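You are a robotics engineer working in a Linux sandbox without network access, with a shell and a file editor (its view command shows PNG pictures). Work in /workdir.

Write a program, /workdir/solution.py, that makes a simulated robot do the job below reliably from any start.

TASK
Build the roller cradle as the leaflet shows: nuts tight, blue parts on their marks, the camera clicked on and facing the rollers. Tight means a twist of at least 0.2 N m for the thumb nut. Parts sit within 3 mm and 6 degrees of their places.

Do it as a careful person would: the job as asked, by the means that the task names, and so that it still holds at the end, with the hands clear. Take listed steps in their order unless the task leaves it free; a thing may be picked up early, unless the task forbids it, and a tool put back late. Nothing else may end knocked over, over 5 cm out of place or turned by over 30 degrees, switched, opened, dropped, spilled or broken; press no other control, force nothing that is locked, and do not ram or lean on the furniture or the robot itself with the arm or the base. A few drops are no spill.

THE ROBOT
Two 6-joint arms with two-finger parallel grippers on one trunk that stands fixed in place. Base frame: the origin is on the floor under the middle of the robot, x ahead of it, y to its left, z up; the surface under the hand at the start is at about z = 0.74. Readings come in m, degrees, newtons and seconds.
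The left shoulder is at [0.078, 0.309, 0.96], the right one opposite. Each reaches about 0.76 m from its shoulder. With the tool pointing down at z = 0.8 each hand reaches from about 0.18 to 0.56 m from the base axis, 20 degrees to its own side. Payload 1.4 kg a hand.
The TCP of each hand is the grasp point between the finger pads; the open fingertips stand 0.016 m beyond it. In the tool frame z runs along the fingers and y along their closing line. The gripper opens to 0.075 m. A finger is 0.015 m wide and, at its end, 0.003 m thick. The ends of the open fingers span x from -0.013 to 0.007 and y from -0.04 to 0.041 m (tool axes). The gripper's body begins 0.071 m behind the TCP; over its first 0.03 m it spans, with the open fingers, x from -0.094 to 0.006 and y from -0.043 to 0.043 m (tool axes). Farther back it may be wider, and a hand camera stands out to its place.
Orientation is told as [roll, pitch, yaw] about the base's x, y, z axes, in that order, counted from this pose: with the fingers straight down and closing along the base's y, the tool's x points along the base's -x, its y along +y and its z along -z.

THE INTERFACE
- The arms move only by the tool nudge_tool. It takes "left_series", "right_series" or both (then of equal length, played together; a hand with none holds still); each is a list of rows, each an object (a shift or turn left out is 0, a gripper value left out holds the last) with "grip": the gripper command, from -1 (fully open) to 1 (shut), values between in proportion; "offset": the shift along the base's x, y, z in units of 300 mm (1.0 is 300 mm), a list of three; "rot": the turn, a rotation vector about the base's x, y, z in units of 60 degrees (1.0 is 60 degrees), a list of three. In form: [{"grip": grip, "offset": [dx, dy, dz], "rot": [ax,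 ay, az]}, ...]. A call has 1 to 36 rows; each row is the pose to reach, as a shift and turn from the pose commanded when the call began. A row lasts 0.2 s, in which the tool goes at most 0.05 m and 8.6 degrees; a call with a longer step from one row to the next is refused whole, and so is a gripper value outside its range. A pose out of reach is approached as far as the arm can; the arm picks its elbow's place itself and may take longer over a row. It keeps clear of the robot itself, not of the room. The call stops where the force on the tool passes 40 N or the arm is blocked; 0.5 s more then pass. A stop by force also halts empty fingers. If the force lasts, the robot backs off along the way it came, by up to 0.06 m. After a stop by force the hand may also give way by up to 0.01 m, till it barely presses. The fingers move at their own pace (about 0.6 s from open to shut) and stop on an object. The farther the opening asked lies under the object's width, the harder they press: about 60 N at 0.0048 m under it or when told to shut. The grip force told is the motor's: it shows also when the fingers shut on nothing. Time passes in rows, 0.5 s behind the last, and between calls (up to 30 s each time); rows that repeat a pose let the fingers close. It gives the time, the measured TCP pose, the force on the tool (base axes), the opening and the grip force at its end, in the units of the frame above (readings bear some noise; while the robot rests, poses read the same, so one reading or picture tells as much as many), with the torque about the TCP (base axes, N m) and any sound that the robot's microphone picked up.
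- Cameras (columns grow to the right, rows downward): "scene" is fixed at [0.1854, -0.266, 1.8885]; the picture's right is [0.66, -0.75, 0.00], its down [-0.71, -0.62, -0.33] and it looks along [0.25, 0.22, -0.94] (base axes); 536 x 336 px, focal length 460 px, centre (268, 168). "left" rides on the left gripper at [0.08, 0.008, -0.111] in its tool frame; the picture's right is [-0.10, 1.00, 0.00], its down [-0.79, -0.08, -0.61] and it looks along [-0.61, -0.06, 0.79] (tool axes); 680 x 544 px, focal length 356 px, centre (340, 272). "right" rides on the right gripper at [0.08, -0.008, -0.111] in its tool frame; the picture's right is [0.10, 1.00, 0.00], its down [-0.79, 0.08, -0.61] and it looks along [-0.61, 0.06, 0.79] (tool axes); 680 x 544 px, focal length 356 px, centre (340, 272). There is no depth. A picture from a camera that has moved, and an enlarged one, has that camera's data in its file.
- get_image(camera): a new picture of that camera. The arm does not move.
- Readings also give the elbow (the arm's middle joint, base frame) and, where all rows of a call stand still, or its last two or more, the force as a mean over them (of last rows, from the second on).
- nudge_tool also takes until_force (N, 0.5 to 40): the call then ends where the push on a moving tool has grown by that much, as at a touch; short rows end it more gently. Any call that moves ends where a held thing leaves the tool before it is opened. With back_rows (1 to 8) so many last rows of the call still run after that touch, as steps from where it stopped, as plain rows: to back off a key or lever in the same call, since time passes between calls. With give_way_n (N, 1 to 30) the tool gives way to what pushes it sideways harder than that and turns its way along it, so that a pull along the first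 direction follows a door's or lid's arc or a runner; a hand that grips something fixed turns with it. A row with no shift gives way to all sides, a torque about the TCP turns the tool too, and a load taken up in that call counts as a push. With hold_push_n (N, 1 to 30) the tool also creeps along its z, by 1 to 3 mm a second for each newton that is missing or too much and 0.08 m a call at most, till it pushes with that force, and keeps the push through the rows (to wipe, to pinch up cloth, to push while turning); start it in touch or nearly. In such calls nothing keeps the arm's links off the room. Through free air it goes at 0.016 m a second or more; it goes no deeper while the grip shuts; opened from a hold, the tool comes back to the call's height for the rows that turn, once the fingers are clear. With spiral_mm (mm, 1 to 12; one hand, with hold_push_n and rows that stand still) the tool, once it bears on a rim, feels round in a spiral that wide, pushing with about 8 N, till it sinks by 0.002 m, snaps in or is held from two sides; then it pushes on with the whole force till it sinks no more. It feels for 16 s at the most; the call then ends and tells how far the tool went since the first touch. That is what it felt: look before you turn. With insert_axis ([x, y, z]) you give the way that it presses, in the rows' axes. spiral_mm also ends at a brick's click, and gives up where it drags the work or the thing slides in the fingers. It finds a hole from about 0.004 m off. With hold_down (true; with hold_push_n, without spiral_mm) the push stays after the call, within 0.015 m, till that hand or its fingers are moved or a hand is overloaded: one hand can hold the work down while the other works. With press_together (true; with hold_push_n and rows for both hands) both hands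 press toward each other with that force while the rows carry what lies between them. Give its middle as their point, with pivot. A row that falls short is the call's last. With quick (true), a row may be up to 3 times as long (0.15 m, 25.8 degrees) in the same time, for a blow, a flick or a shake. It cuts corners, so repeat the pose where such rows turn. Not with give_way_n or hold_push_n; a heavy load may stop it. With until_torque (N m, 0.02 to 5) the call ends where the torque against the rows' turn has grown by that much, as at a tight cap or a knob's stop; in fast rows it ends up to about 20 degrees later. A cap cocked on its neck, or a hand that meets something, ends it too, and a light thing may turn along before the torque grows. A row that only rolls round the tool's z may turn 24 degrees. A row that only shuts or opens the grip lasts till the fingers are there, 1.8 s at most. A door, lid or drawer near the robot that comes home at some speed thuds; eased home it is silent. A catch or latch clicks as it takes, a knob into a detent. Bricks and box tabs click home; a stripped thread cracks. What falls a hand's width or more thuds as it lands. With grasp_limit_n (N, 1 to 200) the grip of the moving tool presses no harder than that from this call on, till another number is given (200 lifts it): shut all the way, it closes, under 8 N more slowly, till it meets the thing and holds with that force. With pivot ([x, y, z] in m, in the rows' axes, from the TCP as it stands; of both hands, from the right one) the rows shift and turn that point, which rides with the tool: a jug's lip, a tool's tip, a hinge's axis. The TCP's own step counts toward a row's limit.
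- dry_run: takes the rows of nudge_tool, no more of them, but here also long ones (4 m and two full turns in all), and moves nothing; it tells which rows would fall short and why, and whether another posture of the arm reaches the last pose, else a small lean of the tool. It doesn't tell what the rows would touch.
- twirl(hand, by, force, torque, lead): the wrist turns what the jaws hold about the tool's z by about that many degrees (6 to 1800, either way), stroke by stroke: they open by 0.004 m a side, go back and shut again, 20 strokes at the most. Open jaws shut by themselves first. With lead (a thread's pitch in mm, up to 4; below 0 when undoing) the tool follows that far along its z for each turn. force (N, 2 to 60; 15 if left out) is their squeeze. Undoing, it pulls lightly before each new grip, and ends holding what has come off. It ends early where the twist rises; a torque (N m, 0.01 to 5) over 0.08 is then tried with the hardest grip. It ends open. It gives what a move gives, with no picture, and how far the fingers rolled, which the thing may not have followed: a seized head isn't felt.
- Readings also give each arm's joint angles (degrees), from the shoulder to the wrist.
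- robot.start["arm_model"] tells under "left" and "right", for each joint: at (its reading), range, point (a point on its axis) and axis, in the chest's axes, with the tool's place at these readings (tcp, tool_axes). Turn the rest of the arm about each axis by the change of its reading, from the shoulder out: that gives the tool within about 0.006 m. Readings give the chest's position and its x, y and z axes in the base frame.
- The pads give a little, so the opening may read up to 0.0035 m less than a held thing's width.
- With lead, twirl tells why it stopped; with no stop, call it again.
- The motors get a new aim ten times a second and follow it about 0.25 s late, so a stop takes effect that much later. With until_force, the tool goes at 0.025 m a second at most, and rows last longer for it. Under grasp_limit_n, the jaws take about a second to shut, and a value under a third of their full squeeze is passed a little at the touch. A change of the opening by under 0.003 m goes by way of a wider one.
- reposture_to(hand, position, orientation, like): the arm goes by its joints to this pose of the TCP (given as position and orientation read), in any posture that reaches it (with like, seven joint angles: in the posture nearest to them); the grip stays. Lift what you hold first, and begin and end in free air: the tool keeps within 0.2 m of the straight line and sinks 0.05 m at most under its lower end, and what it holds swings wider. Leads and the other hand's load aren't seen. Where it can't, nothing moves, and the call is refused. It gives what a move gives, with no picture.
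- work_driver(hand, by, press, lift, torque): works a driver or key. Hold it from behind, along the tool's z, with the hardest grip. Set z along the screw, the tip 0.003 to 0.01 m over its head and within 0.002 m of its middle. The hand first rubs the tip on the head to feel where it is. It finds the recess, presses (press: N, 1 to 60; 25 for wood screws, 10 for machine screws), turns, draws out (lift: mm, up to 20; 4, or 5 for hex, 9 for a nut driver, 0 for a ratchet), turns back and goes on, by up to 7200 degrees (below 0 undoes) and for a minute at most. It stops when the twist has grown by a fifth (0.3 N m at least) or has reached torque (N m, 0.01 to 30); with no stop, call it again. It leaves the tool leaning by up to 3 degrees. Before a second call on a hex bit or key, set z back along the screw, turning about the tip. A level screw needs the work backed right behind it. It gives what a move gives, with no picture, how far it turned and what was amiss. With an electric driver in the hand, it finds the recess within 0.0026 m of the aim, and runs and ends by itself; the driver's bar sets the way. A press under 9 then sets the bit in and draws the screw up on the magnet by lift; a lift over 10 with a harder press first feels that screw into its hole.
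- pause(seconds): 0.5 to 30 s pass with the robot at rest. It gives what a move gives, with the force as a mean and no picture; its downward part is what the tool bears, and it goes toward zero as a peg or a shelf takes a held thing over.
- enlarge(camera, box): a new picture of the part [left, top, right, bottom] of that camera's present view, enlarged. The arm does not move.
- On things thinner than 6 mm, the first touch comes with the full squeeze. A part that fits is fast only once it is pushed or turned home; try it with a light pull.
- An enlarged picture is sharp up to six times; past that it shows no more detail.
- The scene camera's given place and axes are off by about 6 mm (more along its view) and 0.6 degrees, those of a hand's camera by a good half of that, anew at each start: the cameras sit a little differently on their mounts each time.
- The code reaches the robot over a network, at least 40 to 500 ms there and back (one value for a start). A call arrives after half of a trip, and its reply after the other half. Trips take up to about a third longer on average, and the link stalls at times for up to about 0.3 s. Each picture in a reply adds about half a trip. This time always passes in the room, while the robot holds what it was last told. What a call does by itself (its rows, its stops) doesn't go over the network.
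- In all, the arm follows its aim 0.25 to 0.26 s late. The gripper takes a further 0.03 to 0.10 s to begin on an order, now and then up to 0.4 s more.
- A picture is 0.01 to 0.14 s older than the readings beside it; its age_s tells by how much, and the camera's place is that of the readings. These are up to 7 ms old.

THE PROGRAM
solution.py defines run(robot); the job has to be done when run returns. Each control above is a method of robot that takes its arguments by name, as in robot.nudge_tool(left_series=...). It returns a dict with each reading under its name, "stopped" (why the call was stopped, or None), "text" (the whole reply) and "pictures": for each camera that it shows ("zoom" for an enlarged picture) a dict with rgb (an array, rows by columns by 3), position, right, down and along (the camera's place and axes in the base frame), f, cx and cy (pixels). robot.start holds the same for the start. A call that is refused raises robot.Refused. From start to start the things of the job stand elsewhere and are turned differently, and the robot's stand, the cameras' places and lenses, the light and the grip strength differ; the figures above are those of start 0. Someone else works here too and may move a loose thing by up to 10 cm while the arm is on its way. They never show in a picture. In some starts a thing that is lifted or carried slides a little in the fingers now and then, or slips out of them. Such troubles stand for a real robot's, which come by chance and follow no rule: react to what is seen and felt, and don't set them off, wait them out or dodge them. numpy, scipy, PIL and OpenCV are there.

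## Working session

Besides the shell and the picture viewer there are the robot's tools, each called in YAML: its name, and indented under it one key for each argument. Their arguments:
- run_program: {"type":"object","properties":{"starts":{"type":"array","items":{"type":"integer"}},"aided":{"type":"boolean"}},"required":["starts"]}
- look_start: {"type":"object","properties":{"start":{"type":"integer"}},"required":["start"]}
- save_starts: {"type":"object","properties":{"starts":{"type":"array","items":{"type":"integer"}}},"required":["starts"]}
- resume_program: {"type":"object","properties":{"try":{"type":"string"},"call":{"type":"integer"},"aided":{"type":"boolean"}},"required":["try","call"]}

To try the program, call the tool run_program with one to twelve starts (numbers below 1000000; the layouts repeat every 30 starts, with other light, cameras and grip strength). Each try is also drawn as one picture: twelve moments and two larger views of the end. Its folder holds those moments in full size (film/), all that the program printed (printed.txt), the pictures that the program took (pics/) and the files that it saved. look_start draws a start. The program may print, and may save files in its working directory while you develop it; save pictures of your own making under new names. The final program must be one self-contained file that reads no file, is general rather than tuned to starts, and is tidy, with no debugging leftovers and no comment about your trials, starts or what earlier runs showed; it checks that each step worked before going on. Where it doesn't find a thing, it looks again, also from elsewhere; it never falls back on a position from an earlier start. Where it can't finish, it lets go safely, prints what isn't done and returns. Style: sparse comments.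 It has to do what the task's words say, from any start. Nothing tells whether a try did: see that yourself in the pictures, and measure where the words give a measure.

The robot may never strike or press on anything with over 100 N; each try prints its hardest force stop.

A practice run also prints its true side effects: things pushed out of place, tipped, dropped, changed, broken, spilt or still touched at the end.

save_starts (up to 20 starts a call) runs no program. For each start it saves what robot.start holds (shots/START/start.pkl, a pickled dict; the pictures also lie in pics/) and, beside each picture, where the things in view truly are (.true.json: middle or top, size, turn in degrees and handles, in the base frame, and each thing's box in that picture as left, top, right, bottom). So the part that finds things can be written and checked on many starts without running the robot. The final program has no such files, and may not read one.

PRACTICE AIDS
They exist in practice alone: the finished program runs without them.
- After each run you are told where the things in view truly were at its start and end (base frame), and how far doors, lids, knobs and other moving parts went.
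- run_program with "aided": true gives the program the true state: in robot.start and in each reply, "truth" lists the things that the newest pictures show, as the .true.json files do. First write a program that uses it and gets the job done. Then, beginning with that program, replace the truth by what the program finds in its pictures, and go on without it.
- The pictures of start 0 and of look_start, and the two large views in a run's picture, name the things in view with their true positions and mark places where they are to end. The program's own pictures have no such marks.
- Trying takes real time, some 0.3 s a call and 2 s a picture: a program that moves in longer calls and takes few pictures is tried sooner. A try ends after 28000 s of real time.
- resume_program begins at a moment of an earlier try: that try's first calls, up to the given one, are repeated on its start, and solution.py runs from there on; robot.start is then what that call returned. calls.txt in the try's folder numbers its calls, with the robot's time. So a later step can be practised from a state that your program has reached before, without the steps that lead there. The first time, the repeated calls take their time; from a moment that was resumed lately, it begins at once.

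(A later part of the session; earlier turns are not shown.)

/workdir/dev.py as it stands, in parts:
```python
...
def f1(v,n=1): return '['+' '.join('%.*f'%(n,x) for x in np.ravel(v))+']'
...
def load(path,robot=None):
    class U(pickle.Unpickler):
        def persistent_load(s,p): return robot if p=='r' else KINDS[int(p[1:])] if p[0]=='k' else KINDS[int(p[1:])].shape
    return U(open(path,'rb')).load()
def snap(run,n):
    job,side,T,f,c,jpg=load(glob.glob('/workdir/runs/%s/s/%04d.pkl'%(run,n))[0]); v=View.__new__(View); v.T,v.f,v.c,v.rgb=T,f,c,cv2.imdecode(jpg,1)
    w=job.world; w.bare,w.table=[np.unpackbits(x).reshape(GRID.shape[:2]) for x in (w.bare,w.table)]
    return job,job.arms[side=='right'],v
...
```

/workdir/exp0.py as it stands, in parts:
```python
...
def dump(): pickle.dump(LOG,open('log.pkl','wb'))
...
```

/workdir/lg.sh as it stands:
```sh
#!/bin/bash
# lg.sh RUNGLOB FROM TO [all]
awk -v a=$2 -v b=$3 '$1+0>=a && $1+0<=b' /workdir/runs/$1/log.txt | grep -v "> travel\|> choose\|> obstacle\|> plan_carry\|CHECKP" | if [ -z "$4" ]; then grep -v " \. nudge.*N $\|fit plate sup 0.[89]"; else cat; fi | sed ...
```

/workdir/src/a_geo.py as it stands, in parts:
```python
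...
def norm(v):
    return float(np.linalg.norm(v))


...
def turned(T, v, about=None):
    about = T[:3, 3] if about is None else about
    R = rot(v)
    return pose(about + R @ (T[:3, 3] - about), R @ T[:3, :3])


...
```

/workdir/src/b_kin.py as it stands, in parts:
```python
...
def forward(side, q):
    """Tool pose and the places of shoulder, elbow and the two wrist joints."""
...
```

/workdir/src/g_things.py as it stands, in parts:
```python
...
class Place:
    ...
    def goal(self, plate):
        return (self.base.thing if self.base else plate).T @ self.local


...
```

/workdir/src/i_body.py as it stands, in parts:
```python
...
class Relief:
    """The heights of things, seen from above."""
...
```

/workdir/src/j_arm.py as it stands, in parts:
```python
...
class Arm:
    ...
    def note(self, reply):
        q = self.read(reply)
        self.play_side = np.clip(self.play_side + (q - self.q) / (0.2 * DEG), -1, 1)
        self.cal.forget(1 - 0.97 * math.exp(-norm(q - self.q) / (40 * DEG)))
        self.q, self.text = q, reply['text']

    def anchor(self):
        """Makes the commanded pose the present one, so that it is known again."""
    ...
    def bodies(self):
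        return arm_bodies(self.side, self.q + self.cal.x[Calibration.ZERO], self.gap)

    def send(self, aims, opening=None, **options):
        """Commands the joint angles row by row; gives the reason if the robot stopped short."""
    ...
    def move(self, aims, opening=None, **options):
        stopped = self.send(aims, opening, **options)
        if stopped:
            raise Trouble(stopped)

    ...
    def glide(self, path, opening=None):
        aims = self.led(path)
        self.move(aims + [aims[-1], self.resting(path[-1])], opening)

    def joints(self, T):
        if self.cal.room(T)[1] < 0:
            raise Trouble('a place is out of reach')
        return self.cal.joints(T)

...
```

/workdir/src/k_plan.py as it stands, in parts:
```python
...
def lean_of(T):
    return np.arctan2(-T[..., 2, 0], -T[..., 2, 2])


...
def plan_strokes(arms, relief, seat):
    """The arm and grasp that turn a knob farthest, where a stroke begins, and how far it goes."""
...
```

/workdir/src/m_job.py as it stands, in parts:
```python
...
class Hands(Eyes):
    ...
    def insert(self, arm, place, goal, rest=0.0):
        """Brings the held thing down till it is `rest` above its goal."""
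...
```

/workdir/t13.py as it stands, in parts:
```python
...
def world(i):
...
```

```bash
cd /workdir && W=150 ./lg.sh '015_start31' 300 420 all | grep -v "fit plate" | awk 'NR<=110'
```

```text
 300 513.9 . nudge l 3 [589.2 13.0 815.8] F [1 -0 -0] Tz -0.01 gap 25.6 52N 
 301 515.3 . nudge l 2 [588.6 12.9 814.4] F [-3 4 0] Tz 0.01 gap 25.6 52N 
 302 516.6 . nudge l 2 [587.9 13.5 811.7] F [0 0 0] Tz 0.05 gap 25.6 52N 
 302 516.6 settle 3 [0.4 0.7 -5.2 0.2 -0.2 -0.4] -> [0.2 -0.2 0.7 -0.2 -0.2 -0.0] 
 302 516.6 > press left
 303 518.1 . nudge l 3 [586.4 14.0 809.5] F [2 -1 3] Tz 0.02 gap 25.6 52N 
 303 518.1 < press 0.0002763 
 304 519.8 . nudge l 1 [586.5 14.1 809.3] F [-1 1 3] Tz 0.03 gap 25.9 18N 
 304 519.8 > stroke left -3
 305 522.9 . nudge l 11 [587.5 16.0 807.7] F [0 1 0] Tz 0.03 gap 25.9 18N 
 305 522.9 > let_go left 0.039
 306 524.0 . nudge l 1 [587.3 16.1 807.6] F [-3 1 0] Tz 0.01 gap 25.9 17N 
 307 525.5 . nudge l 1 [587.2 15.8 807.5] F [-2 1 -0] Tz 0.01 gap 39.1 0N 
 308 527.8 . nudge l 7 [587.0 17.6 833.8] F [1 0 -1] Tz 0.00 gap 39.1 0N 
 308 527.8 > screw <thumb nut [590 4 790]>
 309 532.0 . nudge l 15 [587.9 13.7 838.5] F [2 -1 1] Tz -0.01 gap 39.1 0N 
 310 532.0 fit nut sup 0.86 seen 52 d [-0.6 -0.2 0.0 0.2 -0.7 -1.8] x2 1
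 311 534.2 . nudge l 3 [590.8 12.4 823.4] F [3 -2 0] Tz -0.01 gap 39.1 0N 
 312 535.6 . nudge l 2 [588.0 13.3 813.5] F [-4 4 -1] Tz 0.01 gap 39.1 0N 
 313 536.9 . nudge l 2 [587.5 11.7 817.3] F [3 -2 0] Tz -0.03 gap 39.1 0N 
 314 538.2 . nudge l 2 [588.4 14.1 817.0] F [5 -4 -1] Tz 0.07 gap 39.1 0N 
 315 539.6 . nudge l 2 [587.9 12.8 814.8] F [5 -4 0] Tz 0.06 gap 39.1 0N 
 315 539.6 settle 5 [-0.2 -1.9 -22.9 0.3 0.4 0.0] -> [-0.4 -0.9 0.8 0.1 0.0 -0.4] 
 316 540.9 . nudge l 1 [586.7 12.5 813.5] F [0 -0 1] Tz 0.00 gap 25.7 10N 
 316 540.9 > stroke left
 317 543.9 . nudge l 8 [589.7 17.4 814.1] F [8 -2 2] Tz 0.05 gap 25.6 15N 
 318 545.3 . nudge l 1 [588.0 17.8 809.6] F [4 -1 0] Tz 0.02 gap 38.5 0N 
 318 545.3 > stroke left
 319 548.0 . nudge l 9 [586.1 9.4 819.1] F [6 -5 0] Tz 0.02 gap 38.5 0N 
 320 549.5 . nudge l 3 [585.8 12.0 814.1] F [-8 6 -0] Tz -0.04 gap 38.5 0N 
 321 550.9 . nudge l 2 [587.1 13.7 815.8] F [-2 2 -1] Tz 0.03 gap 38.5 0N 
 321 550.9 settle 2 [1.6 4.6 -4.3 0.1 -0.1 0.8] -> [0.6 0.1 -0.6 -0.1 -0.3 0.1] 
 322 552.4 . nudge l 1 [587.2 13.3 816.2] F [-3 2 0] Tz -0.01 gap 25.7 14N 
 322 552.4 > stroke left
 323 555.0 . nudge l 8 [580.4 21.8 804.4] F [8 -3 1] Tz 0.03 gap 25.7 14N 
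 324 556.2 . nudge l 1 [589.2 18.0 815.1] F [6 -1 0] Tz 0.03 gap 38.9 0N 
 324 556.2 > stroke left
 325 558.9 . nudge l 9 [585.8 12.2 821.3] F [-2 1 1] Tz -0.05 gap 38.9 0N 
 326 560.5 . nudge l 3 [585.7 13.8 813.1] F [-8 5 0] Tz 0.01 gap 38.9 0N 
 327 561.8 . nudge l 2 [588.1 11.8 818.4] F [-8 6 1] Tz -0.08 gap 38.9 0N 
 328 563.1 . nudge l 2 [588.3 12.5 818.0] F [4 -2 1] Tz -0.02 gap 38.9 0N 
 329 564.4 . nudge l 2 [588.8 13.4 815.2] F [-7 4 -1] Tz 0.00 gap 38.9 0N 
 329 564.4 settle 4 [1.6 1.5 -6.8 -0.3 -0.3 0.6] -> [-1.3 -0.1 -0.7 0.3 0.3 0.2] 
 330 566.0 . nudge l 1 [588.5 13.2 816.0] F [2 -2 0] Tz -0.02 gap 25.7 15N 
 330 566.0 > stroke left
 331 568.5 . nudge l 8 [580.9 20.1 803.8] F [10 -3 -0] Tz -0.06 gap 25.7 15N 
 332 569.9 . nudge l 1 [588.5 17.2 809.9] F [-6 1 -0] Tz 0.01 gap 38.9 0N 
 332 569.9 > stroke left
 333 572.8 . nudge l 9 [584.6 9.9 817.2] F [-8 7 -0] Tz -0.10 gap 38.9 0N 
 334 572.8 fit nut sup 0.86 seen 50 d [-1.3 -0.3 0.1 0.5 -0.9 -1.1] x2 1
 335 575.0 . nudge l 2 [588.3 14.3 814.0] F [-5 3 1] Tz -0.05 gap 38.9 0N 
 335 575.0 settle 1 [4.0 5.1 -3.6 0.2 -0.4 1.0] -> [0.2 0.1 -0.1 0.1 -0.1 0.3] 
 336 576.4 . nudge l 1 [589.3 13.8 814.2] F [1 -0 -0] Tz -0.02 gap 25.9 16N 
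 336 576.4 > stroke left
 337 578.9 . nudge l 8 [576.8 21.1 796.4] F [3 -0 1] Tz 0.01 gap 25.9 15N 
 338 580.3 . nudge l 1 [590.3 16.1 812.7] F [3 -2 0] Tz 0.01 gap 38.9 0N 
 338 580.3 > stroke left
 339 583.0 . nudge l 9 [583.3 12.0 816.1] F [-4 3 -1] Tz 0.03 gap 38.9 0N 
 340 584.5 . nudge l 3 [587.9 14.5 815.4] F [-5 4 0] Tz 0.01 gap 38.9 0N 
 341 585.8 . nudge l 2 [588.3 12.6 815.1] F [-2 1 0] Tz -0.02 gap 38.9 0N 
 342 587.1 . nudge l 2 [588.8 13.7 815.5] F [-2 2 1] Tz 0.05 gap 38.9 0N 
 343 588.4 . nudge l 2 [588.0 13.1 814.1] F [0 0 -0] Tz -0.02 gap 38.9 0N 
 343 588.4 settle 4 [4.9 2.7 -2.1 -0.4 -0.7 0.7] -> [-0.2 0.6 -0.4 0.3 0.1 0.4] 
 344 589.7 . nudge l 1 [587.7 13.2 814.0] F [-0 0 1] Tz 0.02 gap 25.9 15N 
 344 589.7 > stroke left
 345 592.2 . nudge l 8 [580.0 20.7 801.9] F [4 0 0] Tz -0.04 gap 25.9 16N 
 346 593.6 . nudge l 1 [588.4 17.3 812.0] F [1 -0 -0] Tz 0.02 gap 38.9 0N 
 346 593.6 > stroke left
 347 596.3 . nudge l 9 [581.7 10.7 817.9] F [-1 1 1] Tz -0.05 gap 38.9 0N 
 348 597.8 . nudge l 3 [588.1 15.0 817.3] F [-6 4 -0] Tz -0.01 gap 38.9 0N 
 349 599.5 . nudge l 3 [589.1 14.8 818.5] F [4 -4 0] Tz 0.02 gap 38.9 0N 
 350 601.1 . nudge l 3 [587.8 15.0 814.6] F [-6 5 0] Tz 0.01 gap 38.9 0N 
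 351 602.5 . nudge l 2 [587.9 14.6 813.5] F [6 -5 1] Tz 0.02 gap 38.9 0N 
 352 603.9 . nudge l 2 [587.7 13.9 811.9] F [-3 2 -0] Tz -0.05 gap 38.9 0N 
 353 605.2 . nudge l 2 [588.3 14.2 812.5] F [3 -3 1] Tz -0.02 gap 38.9 0N 
 353 605.2 settle 6 [6.8 4.7 -4.2 -0.5 -0.9 1.1] -> [-0.7 -0.9 0.9 0.1 0.2 0.6] 
 354 606.5 . nudge l 1 [588.2 13.8 812.2] F [2 -1 -0] Tz -0.01 gap 25.9 15N 
 354 606.5 > stroke left
 355 609.1 . nudge l 8 [579.6 21.4 798.8] F [8 -2 1] Tz 0.02 gap 25.9 16N 
 356 610.4 . nudge l 1 [590.7 16.4 812.4] F [3 -1 -1] Tz 0.02 gap 38.9 0N 
 356 610.4 > stroke left
 357 613.2 . nudge l 9 [581.1 10.9 815.0] F [-7 6 1] Tz -0.06 gap 38.9 0N 
 358 613.2 fit nut sup 0.88 seen 48 d [-1.3 -0.3 0.0 0.5 -0.9 -1.5] x2 1
 359 615.4 . nudge l 3 [587.8 14.9 815.0] F [-3 2 1] Tz 0.03 gap 38.9 0N 
 360 616.7 . nudge l 2 [587.5 13.9 814.0] F [3 -3 0] Tz -0.04 gap 38.9 0N 
 360 616.7 settle 2 [7.3 4.6 -1.8 -0.1 -0.9 1.0] -> [0.3 0.0 -1.0 0.3 0.1 0.4] 
 361 618.0 . nudge l 1 [588.4 14.4 814.2] F [4 -4 -0] Tz -0.01 gap 25.9 15N 
 361 618.0 > stroke left
 362 620.5 . nudge l 8 [576.5 21.8 795.9] F [-2 0 -1] Tz -0.02 gap 25.9 15N 
 363 622.2 . nudge l 1 [590.8 16.6 813.9] F [2 -1 -0] Tz 0.06 gap 39.1 0N 
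 363 622.2 > stroke left
 364 625.1 . nudge l 9 [564.8 19.4 810.6] F [1 -4 5] Tz -0.09 gap 38.5 0N 
 365 626.6 . nudge l 3 [564.7 19.9 810.1] F [-5 -1 4] Tz -0.05 gap 38.7 0N 
 366 628.2 . nudge l 3 [565.2 19.7 810.3] F [-9 3 2] Tz -0.07 gap 38.9 0N 
 367 629.7 . nudge l 3 [565.1 19.9 810.5] F [-4 -0 3] Tz -0.08 gap 38.7 0N 
 368 631.2 . nudge l 3 [565.2 19.9 810.4] F [-6 0 4] Tz -0.08 gap 38.7 0N 
 369 632.7 . nudge l 3 [565.4 20.0 809.9] F [-7 1 4] Tz -0.03 gap 38.7 0N 
 370 634.3 . nudge l 3 [565.3 20.0 810.1] F [-4 -2 4] Tz -0.09 gap 38.7 0N 
 371 635.8 . nudge l 3 [565.1 20.1 810.3] F [-2 -3 4] Tz -0.07 gap 38.7 0N 
 372 637.3 . nudge l 3 [565.2 20.1 809.9] F [-6 0 3] Tz -0.09 gap 38.7 0N 
 372 637.3 settle 8 [23.4 -2.4 3.7 -3.3 -4.8 1.9] -> [24.3 -0.5 4.6 -2.8 -5.2 2.6] FAIL
 373 639.2 . nudge l 1 [581.1 13.0 815.4] F [-3 0 1] Tz -0.05 gap 25.9 9N 
 373 639.2 > stroke left
 374 641.8 . nudge l 8 [574.4 27.0 799.2] F [4 -0 1] Tz 0.00 gap 25.4 14N 
 375 643.1 . nudge l 1 [587.8 21.6 809.4] F [0 0 0] Tz -0.04 gap 39.2 0N 
 375 643.1 > stroke left
 376 645.8 . nudge l 9 [562.7 21.7 808.8] F [-4 -0 4] Tz -0.09 gap 38.9 0N 
 377 647.4 . nudge l 3 [562.8 22.1 808.4] F [-10 6 2] Tz -0.04 gap 39.1 0N 
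 378 648.9 . nudge l 3 [563.0 21.9 809.0] F [-3 -0 2] Tz -0.04 gap 39.1 0N 
 379 650.5 . nudge l 3 [562.9 22.1 808.4] F [-8 2 3] Tz -0.10 gap 39.1 0N 
```

```bash
cd /workdir && cat > t14.py <<'E'
from dev import *
for run,n in (('015_start31',310),('015_start38',210),('015_start35',412)):
    n=min((int(os.path.basename(f)[:4]) for f in glob.glob('runs/%s/s/*.pkl'%run)),key=lambda m:abs(m-n))
    job,arm,v=snap(run,n)
    for p in job.steps[1]:
        seat=p.goal(job.plate)
        nuts=[t for t in job.world.all(NUT) if norm(t.T[:2,3]-seat[:2,3])<.01]
        a,grasp,s,span=plan_strokes(job.arms,Relief(job.world.bodies(*nuts)),seat)
        qs=np.array([a.joints(turned(s,-EZ*x)@grasp) for x in np.linspace(0,span,5)])/DEG
        print(run,n,f1(seat[:2,3]*1e3,0),a.side,'r %.0f'%(norm((seat[:3,3]-ARM_BASE[a.side])[:2])*1e3),'lean %.0f span %.0f'%(lean_of(grasp)/DEG,span/DEG))
        if p is job.steps[1][0]: print(qs.round(0))
E
python3 t14.py; python3 - <<'E'
import sys; sys.path.insert(0,'/workdir')
import os; os.chdir('/workdir')
import json
print(json.load(open('shots/1/pics/000_scene.true.json')).keys())
E
W=150 ./lg.sh '015_start38' 215 300 all | grep -v "fit plate\|stroke" | awk 'NR<=60'
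```

```text
015_start31 310 [591 6] left r 607 lean 45 span 90
[[-35.  69.  42.  41.  33. -42.]
 [-32.  59.  64.  19.  17. -20.]
 [-28.  56.  69.  13.  -1.  -1.]
 [-24.  59.  63.  20. -19.  19.]
 [-21.  70.  40.  43. -35.  42.]]
015_start31 310 [590 -210] right r 538 lean 45 span 150
015_start31 310 [518 6] left r 544 lean 40 span 140
015_start31 310 [518 -210] right r 466 lean 5 span 220
015_start38 212 [531 64] left r 527 lean 20 span 160
[[-30.  68.  34.  72.  20. -83.]
 [-29.  57.  56.  48.  13. -41.]
 [-28.  54.  63.  40.   0.  -2.]
 [-26.  57.  57.  47. -13.  38.]
 [-26.  68.  36.  70. -20.  80.]]
015_start38 212 [532 -152] right r 494 lean 5 span 225
015_start38 212 [459 64] left r 463 lean -0 span 225
015_start38 212 [459 -152] right r 425 lean -0 span 225
015_start35 412 [428 109] left r 415 lean -0 span 230
[[ -21.   37.   95.   47.   -2. -110.]
 [ -22.   45.   79.   54.   -2.  -54.]
 [ -27.   50.   72.   58.   -2.   -1.]
 [ -32.   45.   80.   54.   -2.   52.]
 [ -32.   37.   95.   47.   -2.  108.]]
015_start35 412 [428 -107] right r 416 lean -0 span 225
015_start35 412 [356 109] left r 352 lean -0 span 230
015_start35 412 [356 -107] left r 503 lean 10 span 220
dict_keys(['time_s', 'things'])
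 215 335.9 . nudge l 2 [529.8 45.4 816.9] F [-5 4 -3] Tz -0.05 gap 25.2 51N 
 215 335.9 settle 3 [0.4 0.3 -4.5 0.3 -0.0 0.1] -> [0.2 -0.2 2.5 0.1 -0.0 -0.1] FAIL
 215 335.9 > press left
 216 337.2 . nudge l 3 [530.2 45.7 816.0] F [-2 0 2] Tz -0.05 gap 25.2 51N 
 216 337.2 < press -0.0002803 
 217 338.1 . nudge l 1 [530.3 46.0 816.0] F [-2 2 2] Tz -0.02 gap 25.7 13N 
 218 341.0 . nudge l 11 [530.9 54.9 817.6] F [2 -0 1] Tz 0.03 gap 25.7 12N 
 218 341.0 > let_go left 0.039
 219 341.9 . nudge l 1 [530.8 54.7 817.6] F [1 -0 0] Tz -0.01 gap 25.7 13N 
 220 342.9 . nudge l 1 [530.6 54.5 817.6] F [1 -0 1] Tz -0.02 gap 38.7 0N 
 221 345.3 . nudge l 8 [529.5 54.6 852.6] F [3 -2 0] Tz -0.02 gap 38.7 0N 
 221 345.3 > screw <thumb nut [531 63 789]>
 222 349.6 . nudge l 17 [539.2 47.1 851.7] F [-0 0 -0] Tz -0.01 gap 38.7 0N 
 223 349.6 fit nut sup 0.83 seen 69 d [0.3 -0.2 0.3 0.3 0.3 -0.3] x2 0
 224 351.3 . nudge l 3 [538.5 47.1 832.2] F [-6 3 -1] Tz 0.00 gap 38.7 0N 
 225 352.4 . nudge l 2 [533.0 49.3 815.9] F [7 -5 -1] Tz 0.00 gap 38.7 0N 
 226 353.9 . nudge l 3 [535.5 47.6 824.4] F [-1 0 -1] Tz -0.03 gap 38.7 0N 
 227 355.0 . nudge l 2 [536.5 46.2 824.7] F [5 -3 0] Tz -0.02 gap 38.7 0N 
 228 356.1 . nudge l 2 [536.2 46.7 825.5] F [5 -3 -1] Tz -0.01 gap 38.7 0N 
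 229 357.1 . nudge l 2 [535.9 47.0 822.8] F [6 -3 0] Tz -0.03 gap 38.7 0N 
 230 358.4 . nudge l 3 [534.9 46.5 820.9] F [8 -4 -1] Tz -0.01 gap 38.7 0N 
 231 359.7 . nudge l 3 [536.9 46.0 826.2] F [4 -2 1] Tz -0.01 gap 38.7 0N 
 231 359.7 settle 8 [-1.7 -1.5 -24.1 1.0 1.5 -0.2] -> [0.2 0.1 1.6 0.3 0.1 0.4] FAIL
 232 360.8 . nudge l 1 [537.0 45.8 825.9] F [-4 2 0] Tz 0.00 gap 25.7 10N 
 233 364.3 . nudge l 13 [539.9 53.0 824.9] F [2 0 -0] Tz 0.01 gap 25.7 10N 
 234 365.4 . nudge l 1 [541.2 52.7 830.2] F [-5 2 -1] Tz 0.00 gap 38.7 0N 
 235 368.9 . nudge l 14 [538.0 48.2 829.4] F [-7 4 -1] Tz 0.00 gap 38.7 0N 
 236 370.1 . nudge l 2 [534.6 49.3 820.6] F [4 -2 -1] Tz 0.02 gap 38.7 0N 
 237 371.6 . nudge l 3 [534.5 47.1 825.6] F [-7 4 0] Tz -0.01 gap 38.7 0N 
 238 372.8 . nudge l 2 [535.2 46.6 827.4] F [4 -4 -0] Tz 0.01 gap 38.7 0N 
 238 372.8 settle 3 [-2.2 -1.9 -2.5 0.4 0.3 -0.4] -> [0.3 -0.1 -0.6 0.2 -0.1 -0.0] 
 239 374.1 . nudge l 1 [536.9 45.1 827.3] F [6 -4 3] Tz 0.00 gap 25.9 14N 
 240 377.4 . nudge l 13 [540.8 52.4 828.1] F [-9 3 0] Tz 0.04 gap 25.7 14N 
 241 378.7 . nudge l 1 [536.5 54.3 820.2] F [5 -2 -0] Tz 0.03 gap 38.9 0N 
 242 382.2 . nudge l 14 [535.6 48.1 825.1] F [-3 2 -1] Tz -0.04 gap 38.9 0N 
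 243 383.5 . nudge l 2 [532.6 49.1 819.1] F [-6 4 -1] Tz 0.07 gap 38.9 0N 
 244 384.8 . nudge l 3 [533.6 48.0 817.9] F [5 -2 1] Tz 0.03 gap 38.9 0N 
 245 386.1 . nudge l 3 [533.5 47.8 822.1] F [-1 1 -0] Tz -0.02 gap 38.9 0N 
 246 387.4 . nudge l 3 [532.4 48.7 817.1] F [5 -3 -1] Tz -0.03 gap 38.9 0N 
 247 388.7 . nudge l 3 [533.2 48.9 817.4] F [6 -3 0] Tz 0.04 gap 38.9 0N 
 248 390.0 . nudge l 3 [536.1 47.4 826.3] F [-4 2 -0] Tz -0.03 gap 38.9 0N 
 248 390.0 settle 6 [0.2 -2.0 1.1 0.0 -0.2 0.0] -> [-0.1 -0.5 0.1 0.2 0.0 0.1] 
 249 391.1 . nudge l 1 [537.5 46.2 826.5] F [3 -2 1] Tz -0.03 gap 25.9 11N 
 250 394.6 . nudge l 13 [538.7 52.2 825.0] F [-10 4 0] Tz 0.00 gap 26.1 11N 
 251 396.2 . nudge l 1 [537.1 52.7 821.5] F [1 -0 0] Tz 0.00 gap 39.1 0N 
 252 399.7 . nudge l 14 [538.0 47.5 828.1] F [-8 4 -0] Tz 0.03 gap 39.1 0N 
 253 399.7 fit nut sup 0.77 seen 72 d [6.7 -2.2 5.1 -0.4 -0.9 3.8] x2 29
 254 401.3 . nudge l 2 [536.4 47.6 826.0] F [-4 3 0] Tz 0.01 gap 39.1 0N 
 255 402.7 . nudge l 3 [536.6 46.2 829.2] F [3 -2 0] Tz 0.00 gap 39.1 0N 
 256 403.8 . nudge l 2 [536.1 46.8 832.0] F [-3 3 -1] Tz -0.01 gap 39.1 0N 
 256 403.8 settle 3 [-1.2 -1.7 2.6 0.1 0.5 -0.3] -> [0.8 -0.4 -1.2 0.1 0.2 0.2] 
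 257 404.9 . nudge l 1 [538.0 45.5 832.5] F [2 -2 2] Tz 0.03 gap 25.6 8N 
 258 408.1 . nudge l 13 [544.3 51.0 838.3] F [-7 4 -1] Tz 0.02 gap 25.6 8N 
 259 409.7 . nudge l 1 [537.8 53.9 824.2] F [5 -2 0] Tz -0.02 gap 38.5 0N 
 260 413.2 . nudge l 14 [541.6 45.3 835.5] F [-6 4 0] Tz -0.01 gap 38.5 0N 
 261 414.5 . nudge l 3 [534.3 47.9 823.7] F [-3 2 0] Tz 0.02 gap 38.5 0N 
 262 415.8 . nudge l 3 [534.0 48.3 822.4] F [5 -2 -1] Tz 0.01 gap 38.5 0N 
 263 417.1 . nudge l 3 [534.4 48.3 822.7] F [6 -3 -1] Tz 0.01 gap 38.5 0N 
 264 418.4 . nudge l 3 [533.3 48.5 821.1] F [5 -3 -1] Tz 0.02 gap 38.5 0N 
 265 419.7 . nudge l 3 [534.1 48.0 823.0] F [4 -2 -0] Tz 0.04 gap 38.5 0N 
```

```bash
cd /workdir && cat > solution.py <<'E'
import sys; sys.path.insert(0,'/workdir')
from dev import *
def run(robot):
    L,R=Arm(robot,'left'),Arm(robot,'right')
    out=[]
    d=robot.dry_run(left_series=[{'offset':[0,0,0]}]); print('dry',list(d.keys())[:30],d['text'][:200])
    g=robot.get_image(camera='left'); print('img',list(g.keys()),g['text'][:200],[k for k in g['pictures']['left']])
    def series(name,n=6):
        rows=[(0,L.q.copy())]
        for _ in range(n):
            r=robot.pause(seconds=0.5); L.note(r); rows.append((r['t'],L.q.copy()))
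        out.append((name,L.aim.copy(),rows))
    q=np.array([-30,50,34,72,20,-83])*DEG
    L.glide([L.q+(q-L.q)*s for s in (.3,.6,.9,1)]); series('travel')
    Q=np.array([[-30,68,34,72,20,-83],[-29,57,56,48,13,-41],[-28,54,63,40,0,-2],[-26,57,57,47,-13,38],[-26,68,36,70,-20,80]])*DEG-np.array([0,18,0,0,0,0])*DEG
    from scipy.interpolate import CubicSpline
    c=CubicSpline(np.linspace(0,1,5),Q)
    for name,u,opt in (('quick',np.linspace(0,1,11),{'quick':True}),('slow',np.linspace(1,0,21),{}),('ease quick',(1-np.cos(np.linspace(0,np.pi,15)))/2,{'quick':True}),('ease quick 20',(1+np.cos(np.linspace(0,np.pi,21)))/2,{'quick':True})):
        path=list(c(u[1:])); aims=L.led(path); print(L.send(aims+[aims[-1],path[-1]],**opt)); series(name,4)
    for j,s in ((1,.3),(1,-.3),(2,.3),(2,-.3),(1,1.5),(1,-1.5)):
        step=np.eye(6)[j]*s*DEG
        if abs(s)<1: L.move([L.q+1.5*step+np.sign(step)*FRICTION*1.1,L.q+step])
        else: L.glide([L.q+step])
        series('tap %d %.1f'%(j,s),2)
    L.move([L.q+np.array([0,.5,.5,.25,0,0])*DEG]); series('bias',1)
    print(R.send([R.q+np.array([0,0,0,0,0,60])*DEG],until_torque=0.02)); print(R.text[-900:]); series('after stop',1)
    r=robot.pause(seconds=0.5); print(r['left_force'])
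    pickle.dump(out,open('out.pkl','wb'))
E
```

```text
(no output)
```

run_program:
  starts: [38]

```text
start 38: the program ran to its end; ended at 80 s after 54 calls; force stops 0; side effects: none; picture: runs/016_start38/film.png
truly, at the start (base frame, m): cradle bracket middle [0.323, 0.228, 0.76], turned 165.0 degrees; cradle bracket middle [0.635, 0.02, 0.76], turned -114.0 degrees; cradle bracket middle [0.678, -0.53, 0.76], turned -167.0 degrees; cradle bracket middle [0.349, -0.432, 0.76], turned 111.0 degrees; cradle rail middle [0.39, -0.014, 0.75], turned 96.0 degrees; roller saddle middle [0.324, -0.036, 0.767], turned -10.0 degrees; roller middle [0.423, -0.368, 0.77], turned -113.0 degrees; roller middle [0.469, -0.387, 0.77], turned -113.0 degrees; roller saddle middle [0.543, 0.37, 0.767], turned -119.0 degrees; roller middle [0.515, -0.407, 0.77], turned -113.0 degrees; roller middle [0.561, -0.426, 0.77], turned -113.0 degrees; end stop middle [0.574, 0.304, 0.79], turned -59.0 degrees; camera post middle [0.369, -0.266, 0.788], turned 78.0 degrees; thumb nut middle [0.492, 0.27, 0.778], turned 139.0 degrees; thumb nut middle [0.647, 0.225, 0.766], turned 155.0 degrees; thumb nut middle [0.513, -0.075, 0.778], turned -101.0 degrees
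truly, at the end (base frame, m): cradle bracket middle [0.323, 0.228, 0.76], turned 165.0 degrees; cradle bracket middle [0.635, 0.02, 0.76], turned -114.0 degrees; cradle bracket middle [0.678, -0.53, 0.76], turned -167.0 degrees; cradle bracket middle [0.349, -0.432, 0.76], turned 111.0 degrees; cradle rail middle [0.39, -0.014, 0.75], turned 96.0 degrees; roller saddle middle [0.324, -0.036, 0.767], turned -10.0 degrees; roller middle [0.423, -0.368, 0.77], turned -113.0 degrees; roller middle [0.469, -0.387, 0.77], turned -113.0 degrees; roller saddle middle [0.543, 0.37, 0.767], turned -119.0 degrees; roller middle [0.515, -0.407, 0.77], turned -113.0 degrees; roller middle [0.561, -0.426, 0.77], turned -113.0 degrees; end stop middle [0.574, 0.304, 0.79], turned -59.0 degrees; camera post middle [0.369, -0.266, 0.788], turned 78.0 degrees; thumb nut middle [0.492, 0.27, 0.778], turned 139.0 degrees; thumb nut middle [0.647, 0.225, 0.766], turned 155.0 degrees; thumb nut middle [0.513, -0.075, 0.778], turned -101.0 degrees
dry ['stopped', 'text', 'every row is in reach', 'pictures'] every row is in reach
img ['stopped', 'text', 'taken', 'pictures'] taken ['position', 'right', 'down', 'along', 'f', 'cx', 'cy', 'age_s', 'rgb']
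None
None
None
None
None
t: 77.1
left_position: [0.5467, 0.0381, 0.9761]
left_orientation: [-20.9, -21.1, 60.9]
left_force: [-3.2, 1.5, -1.5]
left_ft_torque: [0.02, 0.02, 0.02]
left_finger_gap: 0.0751
left_gripper_force: 0.1
left_joint angles: [29.9, 51.9, 0.0, 32.7, 73.4, 109.9, 83.0]
left_elbow: [0.2569, 0.1862, 1.1232]
right_position: [0.3159, -0.3697, 0.9593]
right_orientation: [-0.8, -0.1, -59.6]
right_force: [-2.4, 1.6, -1.5]
right_ft_torque: [0.02, 0.0, 0.02]
right_finger_gap: 0.0751
right_gripper_force: 0.0
right_joint angles: [-20.8, 6.3, 0.0, 102.7, 71.5, 90.7, 38.9]
right_elbow: [0.1061, -0.3169, 1.2221]
right joints allow a turn about the tool's z of: [80.0, -170.0]
chest position: [-0.0001, -0.0001, 0.9599]
chest axes: [[1.0, 0.0, 0.0], [0.0, 1.0, 0.0], [0.0, 0.0, 1.0]]
[-2.3, 1.7, -1.1]
```

```bash
cd /workdir && cat > t14.py <<'E'
from dev import *
for name,aim,rows in pickle.load(open('runs/016_start38/out.pkl','rb')):
    print(name,f1(aim/DEG))
    for t,q in rows: print('   %.1f'%t,f1((q-aim)/DEG,2),f1((forward('left',q)[0]-forward('left',aim)[0])[:3,3]*1e3))
E
python3 t14.py
```

```text
travel [-30.0 50.0 34.0 72.0 20.0 -83.0]
   0.0 [0.22 0.24 -0.39 -0.04 -0.01 -0.09] [2.1 1.2 0.1]
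   6.5 [0.06 0.29 -0.38 -0.07 -0.02 -0.08] [1.4 -0.3 -0.4]
   7.7 [0.06 0.30 -0.38 -0.06 -0.02 -0.09] [1.4 -0.3 -0.5]
   8.9 [0.06 0.30 -0.38 -0.06 -0.02 -0.09] [1.4 -0.3 -0.5]
   10.1 [0.05 0.30 -0.37 -0.05 -0.02 -0.09] [1.3 -0.3 -0.5]
   11.3 [0.05 0.27 -0.31 -0.09 -0.02 -0.09] [1.3 -0.3 -0.6]
   12.5 [0.05 0.27 -0.31 -0.09 -0.02 -0.09] [1.3 -0.3 -0.6]
quick [-26.0 50.0 36.0 70.0 -20.0 80.0]
   0.0 [-0.01 0.40 -0.41 0.39 0.10 0.04] [-0.2 0.3 -2.0]
   16.9 [0.02 0.35 -0.55 0.37 0.00 0.08] [0.2 0.1 -0.7]
   18.1 [0.02 0.38 -0.62 0.40 0.00 0.08] [0.3 0.1 -0.6]
   19.3 [0.01 0.37 -0.62 0.38 0.01 0.07] [0.3 -0.0 -0.4]
   20.5 [0.01 0.37 -0.62 0.39 -0.00 0.10] [0.3 -0.0 -0.5]
slow [-30.0 50.0 34.0 72.0 20.0 -83.0]
   0.0 [0.14 -0.08 -0.88 0.41 -0.19 0.28] [0.6 0.6 5.0]
   27.2 [0.13 -0.08 -0.88 0.41 -0.19 0.28] [0.6 0.5 5.1]
   28.4 [0.10 -0.08 -0.89 0.40 -0.12 0.27] [0.6 0.4 5.1]
   29.6 [0.09 -0.08 -0.89 0.40 -0.12 0.20] [0.6 0.3 5.1]
   30.8 [0.09 -0.06 -0.92 0.41 -0.12 0.23] [0.6 0.3 5.1]
ease quick [-26.0 50.0 36.0 70.0 -20.0 80.0]
   0.0 [0.01 0.71 -1.11 0.36 -0.00 -0.12] [1.5 -0.6 -0.8]
   35.9 [0.01 0.70 -1.11 0.38 -0.01 -0.09] [1.4 -0.6 -0.7]
   37.1 [0.01 0.69 -1.11 0.39 -0.01 -0.09] [1.4 -0.6 -0.6]
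   38.3 [0.00 0.69 -1.12 0.38 -0.01 -0.10] [1.4 -0.7 -0.6]
   39.5 [0.00 0.69 -1.12 0.38 -0.01 -0.10] [1.4 -0.7 -0.6]
ease quick 20 [-30.0 50.0 34.0 72.0 20.0 -83.0]
   0.0 [0.02 0.37 -0.62 0.40 0.01 0.00] [0.2 0.1 -0.5]
   46.0 [0.06 0.35 -0.59 0.39 -0.01 0.01] [0.3 0.4 -0.5]
   47.2 [0.06 0.34 -0.59 0.39 -0.01 0.01] [0.3 0.4 -0.4]
   48.4 [0.05 0.35 -0.60 0.38 0.01 0.01] [0.4 0.4 -0.4]
   49.6 [0.04 0.34 -0.60 0.37 0.01 0.01] [0.4 0.3 -0.3]
tap 1 0.3 [-30.0 50.6 33.4 72.4 20.0 -83.0]
   0.0 [0.04 -0.03 0.33 -0.14 -0.02 0.00] [-0.1 0.5 -1.4]
   51.9 [0.03 -0.06 0.32 -0.13 -0.02 -0.00] [-0.2 0.4 -1.1]
   53.0 [0.03 -0.06 0.31 -0.14 -0.02 0.00] [-0.1 0.4 -1.0]
tap 1 -0.3 [-29.9 50.3 33.7 72.2 20.0 -83.0]
   0.0 [0.04 0.37 -1.14 0.57 0.01 0.01] [0.8 0.0 2.2]
   55.6 [0.05 0.45 -0.59 0.57 0.01 -0.00] [-0.3 0.7 -1.7]
   56.8 [0.05 0.45 -0.59 0.57 0.01 -0.00] [-0.3 0.7 -1.7]
tap 2 0.3 [-29.9 50.7 33.4 72.8 20.0 -83.0]
   0.0 [-0.05 -0.05 -0.12 0.10 -0.01 -0.01] [-0.3 -0.4 1.0]
   59.4 [-0.01 -0.02 -0.11 0.10 -0.00 -0.01] [-0.2 -0.1 0.7]
   60.6 [-0.01 -0.00 -0.18 0.14 -0.00 -0.00] [-0.1 -0.1 0.8]
tap 2 -0.3 [-29.9 50.7 32.9 72.9 20.0 -83.0]
   0.0 [0.05 0.28 -0.35 0.25 -0.01 -0.01] [0.2 0.4 -0.9]
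   62.9 [0.03 0.30 -0.33 0.26 0.00 0.01] [0.0 0.3 -1.3]
   64.0 [0.03 0.30 -0.33 0.26 0.00 0.01] [0.0 0.3 -1.3]
tap 1 1.5 [-29.9 52.5 32.6 73.2 20.0 -83.0]
   0.0 [-0.12 -0.12 -0.39 0.23 -0.01 -0.03] [-0.5 -1.1 3.0]
   66.5 [-0.04 -0.13 -0.62 0.31 -0.01 -0.02] [0.1 -0.5 4.3]
   67.8 [-0.04 -0.13 -0.61 0.30 -0.01 -0.01] [0.1 -0.6 4.3]
tap 1 -1.5 [-29.9 50.9 32.0 73.5 20.0 -83.0]
   0.0 [-0.02 1.01 -0.09 0.01 -0.00 0.00] [0.4 -0.5 -9.0]
   70.2 [-0.02 0.99 -0.02 -0.03 -0.00 -0.00] [0.4 -0.5 -9.1]
   71.5 [-0.03 0.98 -0.01 -0.01 -0.00 -0.00] [0.3 -0.5 -9.1]
bias [-29.9 52.4 32.5 73.7 20.0 -83.0]
   0.0 [0.05 -0.57 0.35 -0.30 -0.07 0.02] [0.3 0.2 3.7]
   73.7 [0.02 -0.53 0.33 -0.29 -0.07 0.02] [0.2 -0.1 3.5]
after stop [-29.9 52.4 32.5 73.7 20.0 -83.0]
   0.0 [0.02 -0.53 0.33 -0.29 -0.07 0.02] [0.2 -0.1 3.5]
   78.3 [0.03 -0.49 0.26 -0.27 -0.07 0.02] [0.3 -0.1 3.5]
```

```bash
cd /workdir && sed -n 222,228p runs/015_start38/calls.txt | cut -c1-400; cat > t14.py <<'E'
from dev import *
for run,ns in (('015_start38',range(200,380)),('015_start31',range(300,440))):
  for n in ns:
    if os.path.exists('runs/%s/s/%04d.pkl'%(run,n)):
        job,arm,v=snap(run,n)
        d=json.load(open(glob.glob('runs/%s/pics/%03d_*.json'%(run,n+1))[0])) if glob.glob('runs/%s/pics/%03d_*.json'%(run,n+1)) else None
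        told=(forward(arm.side,arm.q)[0]@arm.cal.told_mount)[:3,3]
        print(n,f1(arm.q/DEG,0),f1((arm.q-arm.aim)/DEG,2),f1(arm.kicks/DEG,1),f1((np.array(d['position'])-told)*1e3) if d else '')
E
python3 t14.py; ls runs/015_start38/pics | sed -n 60,70p
```

```text
222 349.6 s nudge_tool
223 349.7 s enlarge
224 351.3 s nudge_tool
225 352.4 s nudge_tool
226 353.9 s nudge_tool
227 355.0 s nudge_tool
228 356.1 s nudge_tool
200 [13 62 47 43 2 -2] [-0.16 0.72 0.28 -0.15 0.08 -0.01] [0.4 1.0 1.1 0.2 0.6 0.4 0.4 1.3 0.6 0.7 0.5 0.5] 
202 [-31 57 52 56 21 -59] [-0.02 0.41 -0.94 0.46 -0.50 0.04] [0.4 1.0 1.1 0.2 0.6 0.4 0.4 1.3 0.6 0.7 0.5 0.5] 
205 [-31 58 55 52 21 -60] [0.02 0.17 0.00 -0.00 -0.17 -0.03] [0.4 1.0 1.1 0.1 0.6 0.4 0.4 1.3 0.6 0.7 0.6 0.5] 
212 [-31 57 56 52 22 -60] [-0.07 0.14 0.05 0.05 -0.09 -0.02] [0.4 1.2 1.3 0.1 0.5 0.4 0.4 1.3 0.6 0.7 0.6 0.5] 
223 [-29 67 29 76 20 -83] [0.17 -0.75 0.38 -0.49 -0.15 0.05] [0.4 1.4 1.3 0.1 0.7 0.3 0.4 1.2 0.6 0.7 0.5 0.5] 
253 [-30 69 30 74 20 -83] [0.04 -0.20 0.13 -0.37 0.18 -0.18] [0.4 1.4 1.3 0.3 0.5 0.3 0.4 1.1 0.4 0.7 0.5 0.4] 
283 [-30 69 32 74 20 -83] [-0.02 -1.05 3.30 -1.86 0.05 0.19] [0.4 1.4 1.2 0.2 0.5 0.3 0.4 1.1 0.3 0.6 0.5 0.4] 
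311 [-30 69 33 73 20 -83] [-0.13 -0.71 2.22 -1.10 0.16 -0.09] [0.4 1.4 1.3 0.1 0.5 0.3 0.4 1.1 0.3 0.7 0.5 0.5] 
331 [-30 69 33 73 20 -83] [-0.09 -0.45 1.61 -0.65 -0.04 0.01] [0.4 1.4 1.3 0.3 0.4 0.3 0.4 1.0 0.5 0.7 0.4 0.6] 
344 [-29 70 31 74 20 -83] [0.10 0.59 -0.34 0.20 -0.22 -0.08] [0.4 1.4 1.3 0.2 0.4 0.3 0.4 1.0 0.5 0.7 0.4 0.6] 
353 [-30 70 31 74 20 -83] [0.03 0.13 0.41 -0.30 0.07 -0.26] [0.4 1.4 1.3 0.1 0.4 0.3 0.4 1.0 0.5 0.7 0.5 0.6] 
361 [-29 66 37 70 19 -83] [0.42 -4.01 7.99 -4.22 -1.37 0.32] [0.4 1.4 1.3 0.3 0.3 0.3 0.4 1.0 0.6 0.7 0.5 0.7] 
310 [-35 67 39 46 33 -42] [0.05 -1.01 1.43 -1.06 -0.18 0.23] [0.3 0.7 0.9 0.4 0.5 0.4 0.4 1.4 0.6 0.5 0.7 0.4] 
334 [-35 68 40 43 32 -42] [-0.28 -0.34 0.11 0.32 -0.63 0.35] [0.4 0.7 0.6 0.6 0.4 0.5 0.4 1.3 0.7 0.3 0.6 0.4] 
358 [-35 68 41 44 32 -42] [-0.42 -0.64 0.72 0.85 -0.58 0.14] [0.4 0.7 0.8 0.3 0.4 0.5 0.4 1.4 0.8 0.4 0.6 0.2] 
389 [-35 69 38 44 32 -42] [-0.37 0.63 -2.23 1.37 -0.37 0.71] [0.4 0.7 0.8 0.2 0.4 0.5 0.4 1.4 0.7 0.4 0.5 0.2] 
422 [-35 69 40 45 32 -42] [-0.22 -0.38 -0.45 2.01 -0.68 0.47] [0.4 0.7 0.7 0.2 0.3 0.7 0.4 1.3 0.5 0.2 0.6 0.3] 
055_left.png
058_left.json
058_left.png
060_left.json
060_left.png
065_zoom.json
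065_zoom.png
074_zoom.json
074_zoom.png
076_zoom.json
076_zoom.png
```

```bash
cd /workdir && cat > solution.py <<'E'
import sys; sys.path.insert(0,'/workdir')
from dev import *
def run(robot):
    L,R=Arm(robot,'left'),Arm(robot,'right')
    q=np.array([20,10,80,30,0,0])*DEG
    L.glide([L.q+(q-L.q)*s for s in (.3,.6,.9,1)])
    for j,a in ((3,22),(4,22),(5,22),(2,10),(1,8),(0,10)):
        s=''
        for hold in (0,1):
            for sg in (-1,1):
                e=np.eye(6)[j]*a*DEG*sg
                r=L.send([L.aim+e,L.aim+2*e]+[L.aim+2*e]*hold,quick=True); q0=L.q
                L.note(robot.pause(seconds=0.5)); s+=' h%d %+.2f/%+.2f'%(hold,sg*(L.aim-q0)[j]/DEG,sg*(L.aim-L.q)[j]/DEG)+(r or '')
        print(j,s)
    L.move([L.q+np.array([0,.5,.5,.25,0,0])*DEG]); r=robot.pause(seconds=0.5); print(r['left_force'],r['left_ft_torque'])
    print(R.send([R.q+np.array([0,-3,-3,0,0,0])*DEG],until_force=0.5)); r=robot.pause(seconds=0.5); print(r['left_force'],r['left_ft_torque'])
    R.anchor(); r=robot.pause(seconds=0.5); print(r['left_force'],r['left_ft_torque'])
E
```

```text
(no output)
```

run_program:
  starts: [38]

```text
start 38: the program ran to its end; ended at 70 s after 58 calls; force stops 0; side effects: none; picture: runs/017_start38/film.png
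truly, at the start (base frame, m): cradle bracket middle [0.323, 0.228, 0.76], turned 165.0 degrees; cradle bracket middle [0.635, 0.02, 0.76], turned -114.0 degrees; cradle bracket middle [0.678, -0.53, 0.76], turned -167.0 degrees; cradle bracket middle [0.349, -0.432, 0.76], turned 111.0 degrees; cradle rail middle [0.39, -0.014, 0.75], turned 96.0 degrees; roller saddle middle [0.324, -0.036, 0.767], turned -10.0 degrees; roller middle [0.423, -0.368, 0.77], turned -113.0 degrees; roller middle [0.469, -0.387, 0.77], turned -113.0 degrees; roller saddle middle [0.543, 0.37, 0.767], turned -119.0 degrees; roller middle [0.515, -0.407, 0.77], turned -113.0 degrees; roller middle [0.561, -0.426, 0.77], turned -113.0 degrees; end stop middle [0.574, 0.304, 0.79], turned -59.0 degrees; camera post middle [0.369, -0.266, 0.788], turned 78.0 degrees; thumb nut middle [0.492, 0.27, 0.778], turned 139.0 degrees; thumb nut middle [0.647, 0.225, 0.766], turned 155.0 degrees; thumb nut middle [0.513, -0.075, 0.778], turned -101.0 degrees
truly, at the end (base frame, m): cradle bracket middle [0.323, 0.228, 0.76], turned 165.0 degrees; cradle bracket middle [0.635, 0.02, 0.76], turned -114.0 degrees; cradle bracket middle [0.678, -0.53, 0.76], turned -167.0 degrees; cradle bracket middle [0.349, -0.432, 0.76], turned 111.0 degrees; cradle rail middle [0.39, -0.014, 0.75], turned 96.0 degrees; roller saddle middle [0.324, -0.036, 0.767], turned -10.0 degrees; roller middle [0.423, -0.368, 0.77], turned -113.0 degrees; roller middle [0.469, -0.387, 0.77], turned -113.0 degrees; roller saddle middle [0.543, 0.37, 0.767], turned -119.0 degrees; roller middle [0.515, -0.407, 0.77], turned -113.0 degrees; roller middle [0.561, -0.426, 0.77], turned -113.0 degrees; end stop middle [0.574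, 0.304, 0.79], turned -59.0 degrees; camera post middle [0.369, -0.266, 0.788], turned 78.0 degrees; thumb nut middle [0.492, 0.27, 0.778], turned 139.0 degrees; thumb nut middle [0.647, 0.225, 0.766], turned 155.0 degrees; thumb nut middle [0.513, -0.075, 0.778], turned -101.0 degrees
3  h0 +0.42/+0.40 h0 +0.61/+0.41 h1 -0.32/-0.32 h1 +0.20/+0.16
4  h0 +0.58/+0.61 h0 +0.47/+0.31 h1 +0.61/+0.59 h1 +0.10/+0.10
5  h0 +0.39/+0.40 h0 +0.29/+0.27 h1 +0.27/+0.30 h1 +0.32/+0.32
2  h0 +0.43/+0.42 h0 +0.50/+0.03 h1 +1.43/+1.41 h1 +0.02/+0.01
1  h0 -0.77/-0.78 h0 -0.00/-0.01 h1 -0.34/-0.33 h1 -0.15/-0.14
0  h0 -0.09/-0.31 h0 +0.48/+0.41 h1 -0.33/-0.33 h1 -0.01/-0.04
[0.4, -0.1, 1.0] [-0.01, 0.01, 0.01]
stopped in row 1 (right hand): the force on the tool changed by as much as was asked; the commanded pose now lies on the row's line, as far along as the tool got
[0.6, 0.0, -0.6] [0.01, 0.03, 0.02]
[0.4, 0.4, -0.3] [-0.03, 0.03, 0.0]
```

```bash
cd /workdir && awk '{printf "%s%.1f ", substr($4,1,1), $2-p; p=$2} END{print ""}' runs/017_start38/calls.txt; awk '{printf "%s%.1f ", substr($4,1,1), $2-p; p=$2} END{print ""}' runs/016_start38/calls.txt
```

```text
r0.8 r0.9 n3.1 n1.1 p1.2 n1.3 p1.2 n1.3 p1.2 n1.3 p1.2 n1.1 p1.2 n1.1 p1.2 n1.3 p1.2 n1.3 p1.2 n1.1 p1.2 n1.1 p1.2 n1.3 p1.2 n1.3 p1.2 n1.1 p1.2 n1.1 p1.2 n1.2 p1.3 n1.2 p1.3 n1.1 p1.1 n1.1 p1.3 n1.2 p1.2 n1.4 p1.2 n1.1 p1.2 n1.3 p1.2 n1.3 p1.2 n1.3 p1.2 n0.8 p1.2 n1.0 r1.0 p1.2 r0.9 p1.2 
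r0.8 r0.9 d0.2 g0.2 n3.2 p1.2 p1.2 p1.2 p1.2 p1.2 p1.2 n3.2 p1.2 p1.2 p1.2 p1.2 n5.5 p1.2 p1.2 p1.2 p1.2 n3.9 p1.2 p1.2 p1.2 p1.2 n5.3 p1.2 p1.2 p1.2 p1.2 n1.1 p1.2 p1.1 n1.4 p1.2 p1.2 n1.2 p1.4 p1.2 n1.1 p1.2 p1.1 n1.4 p1.1 p1.3 n1.2 p1.2 p1.3 n1.0 p1.2 n3.4 p1.2 p1.2 
```

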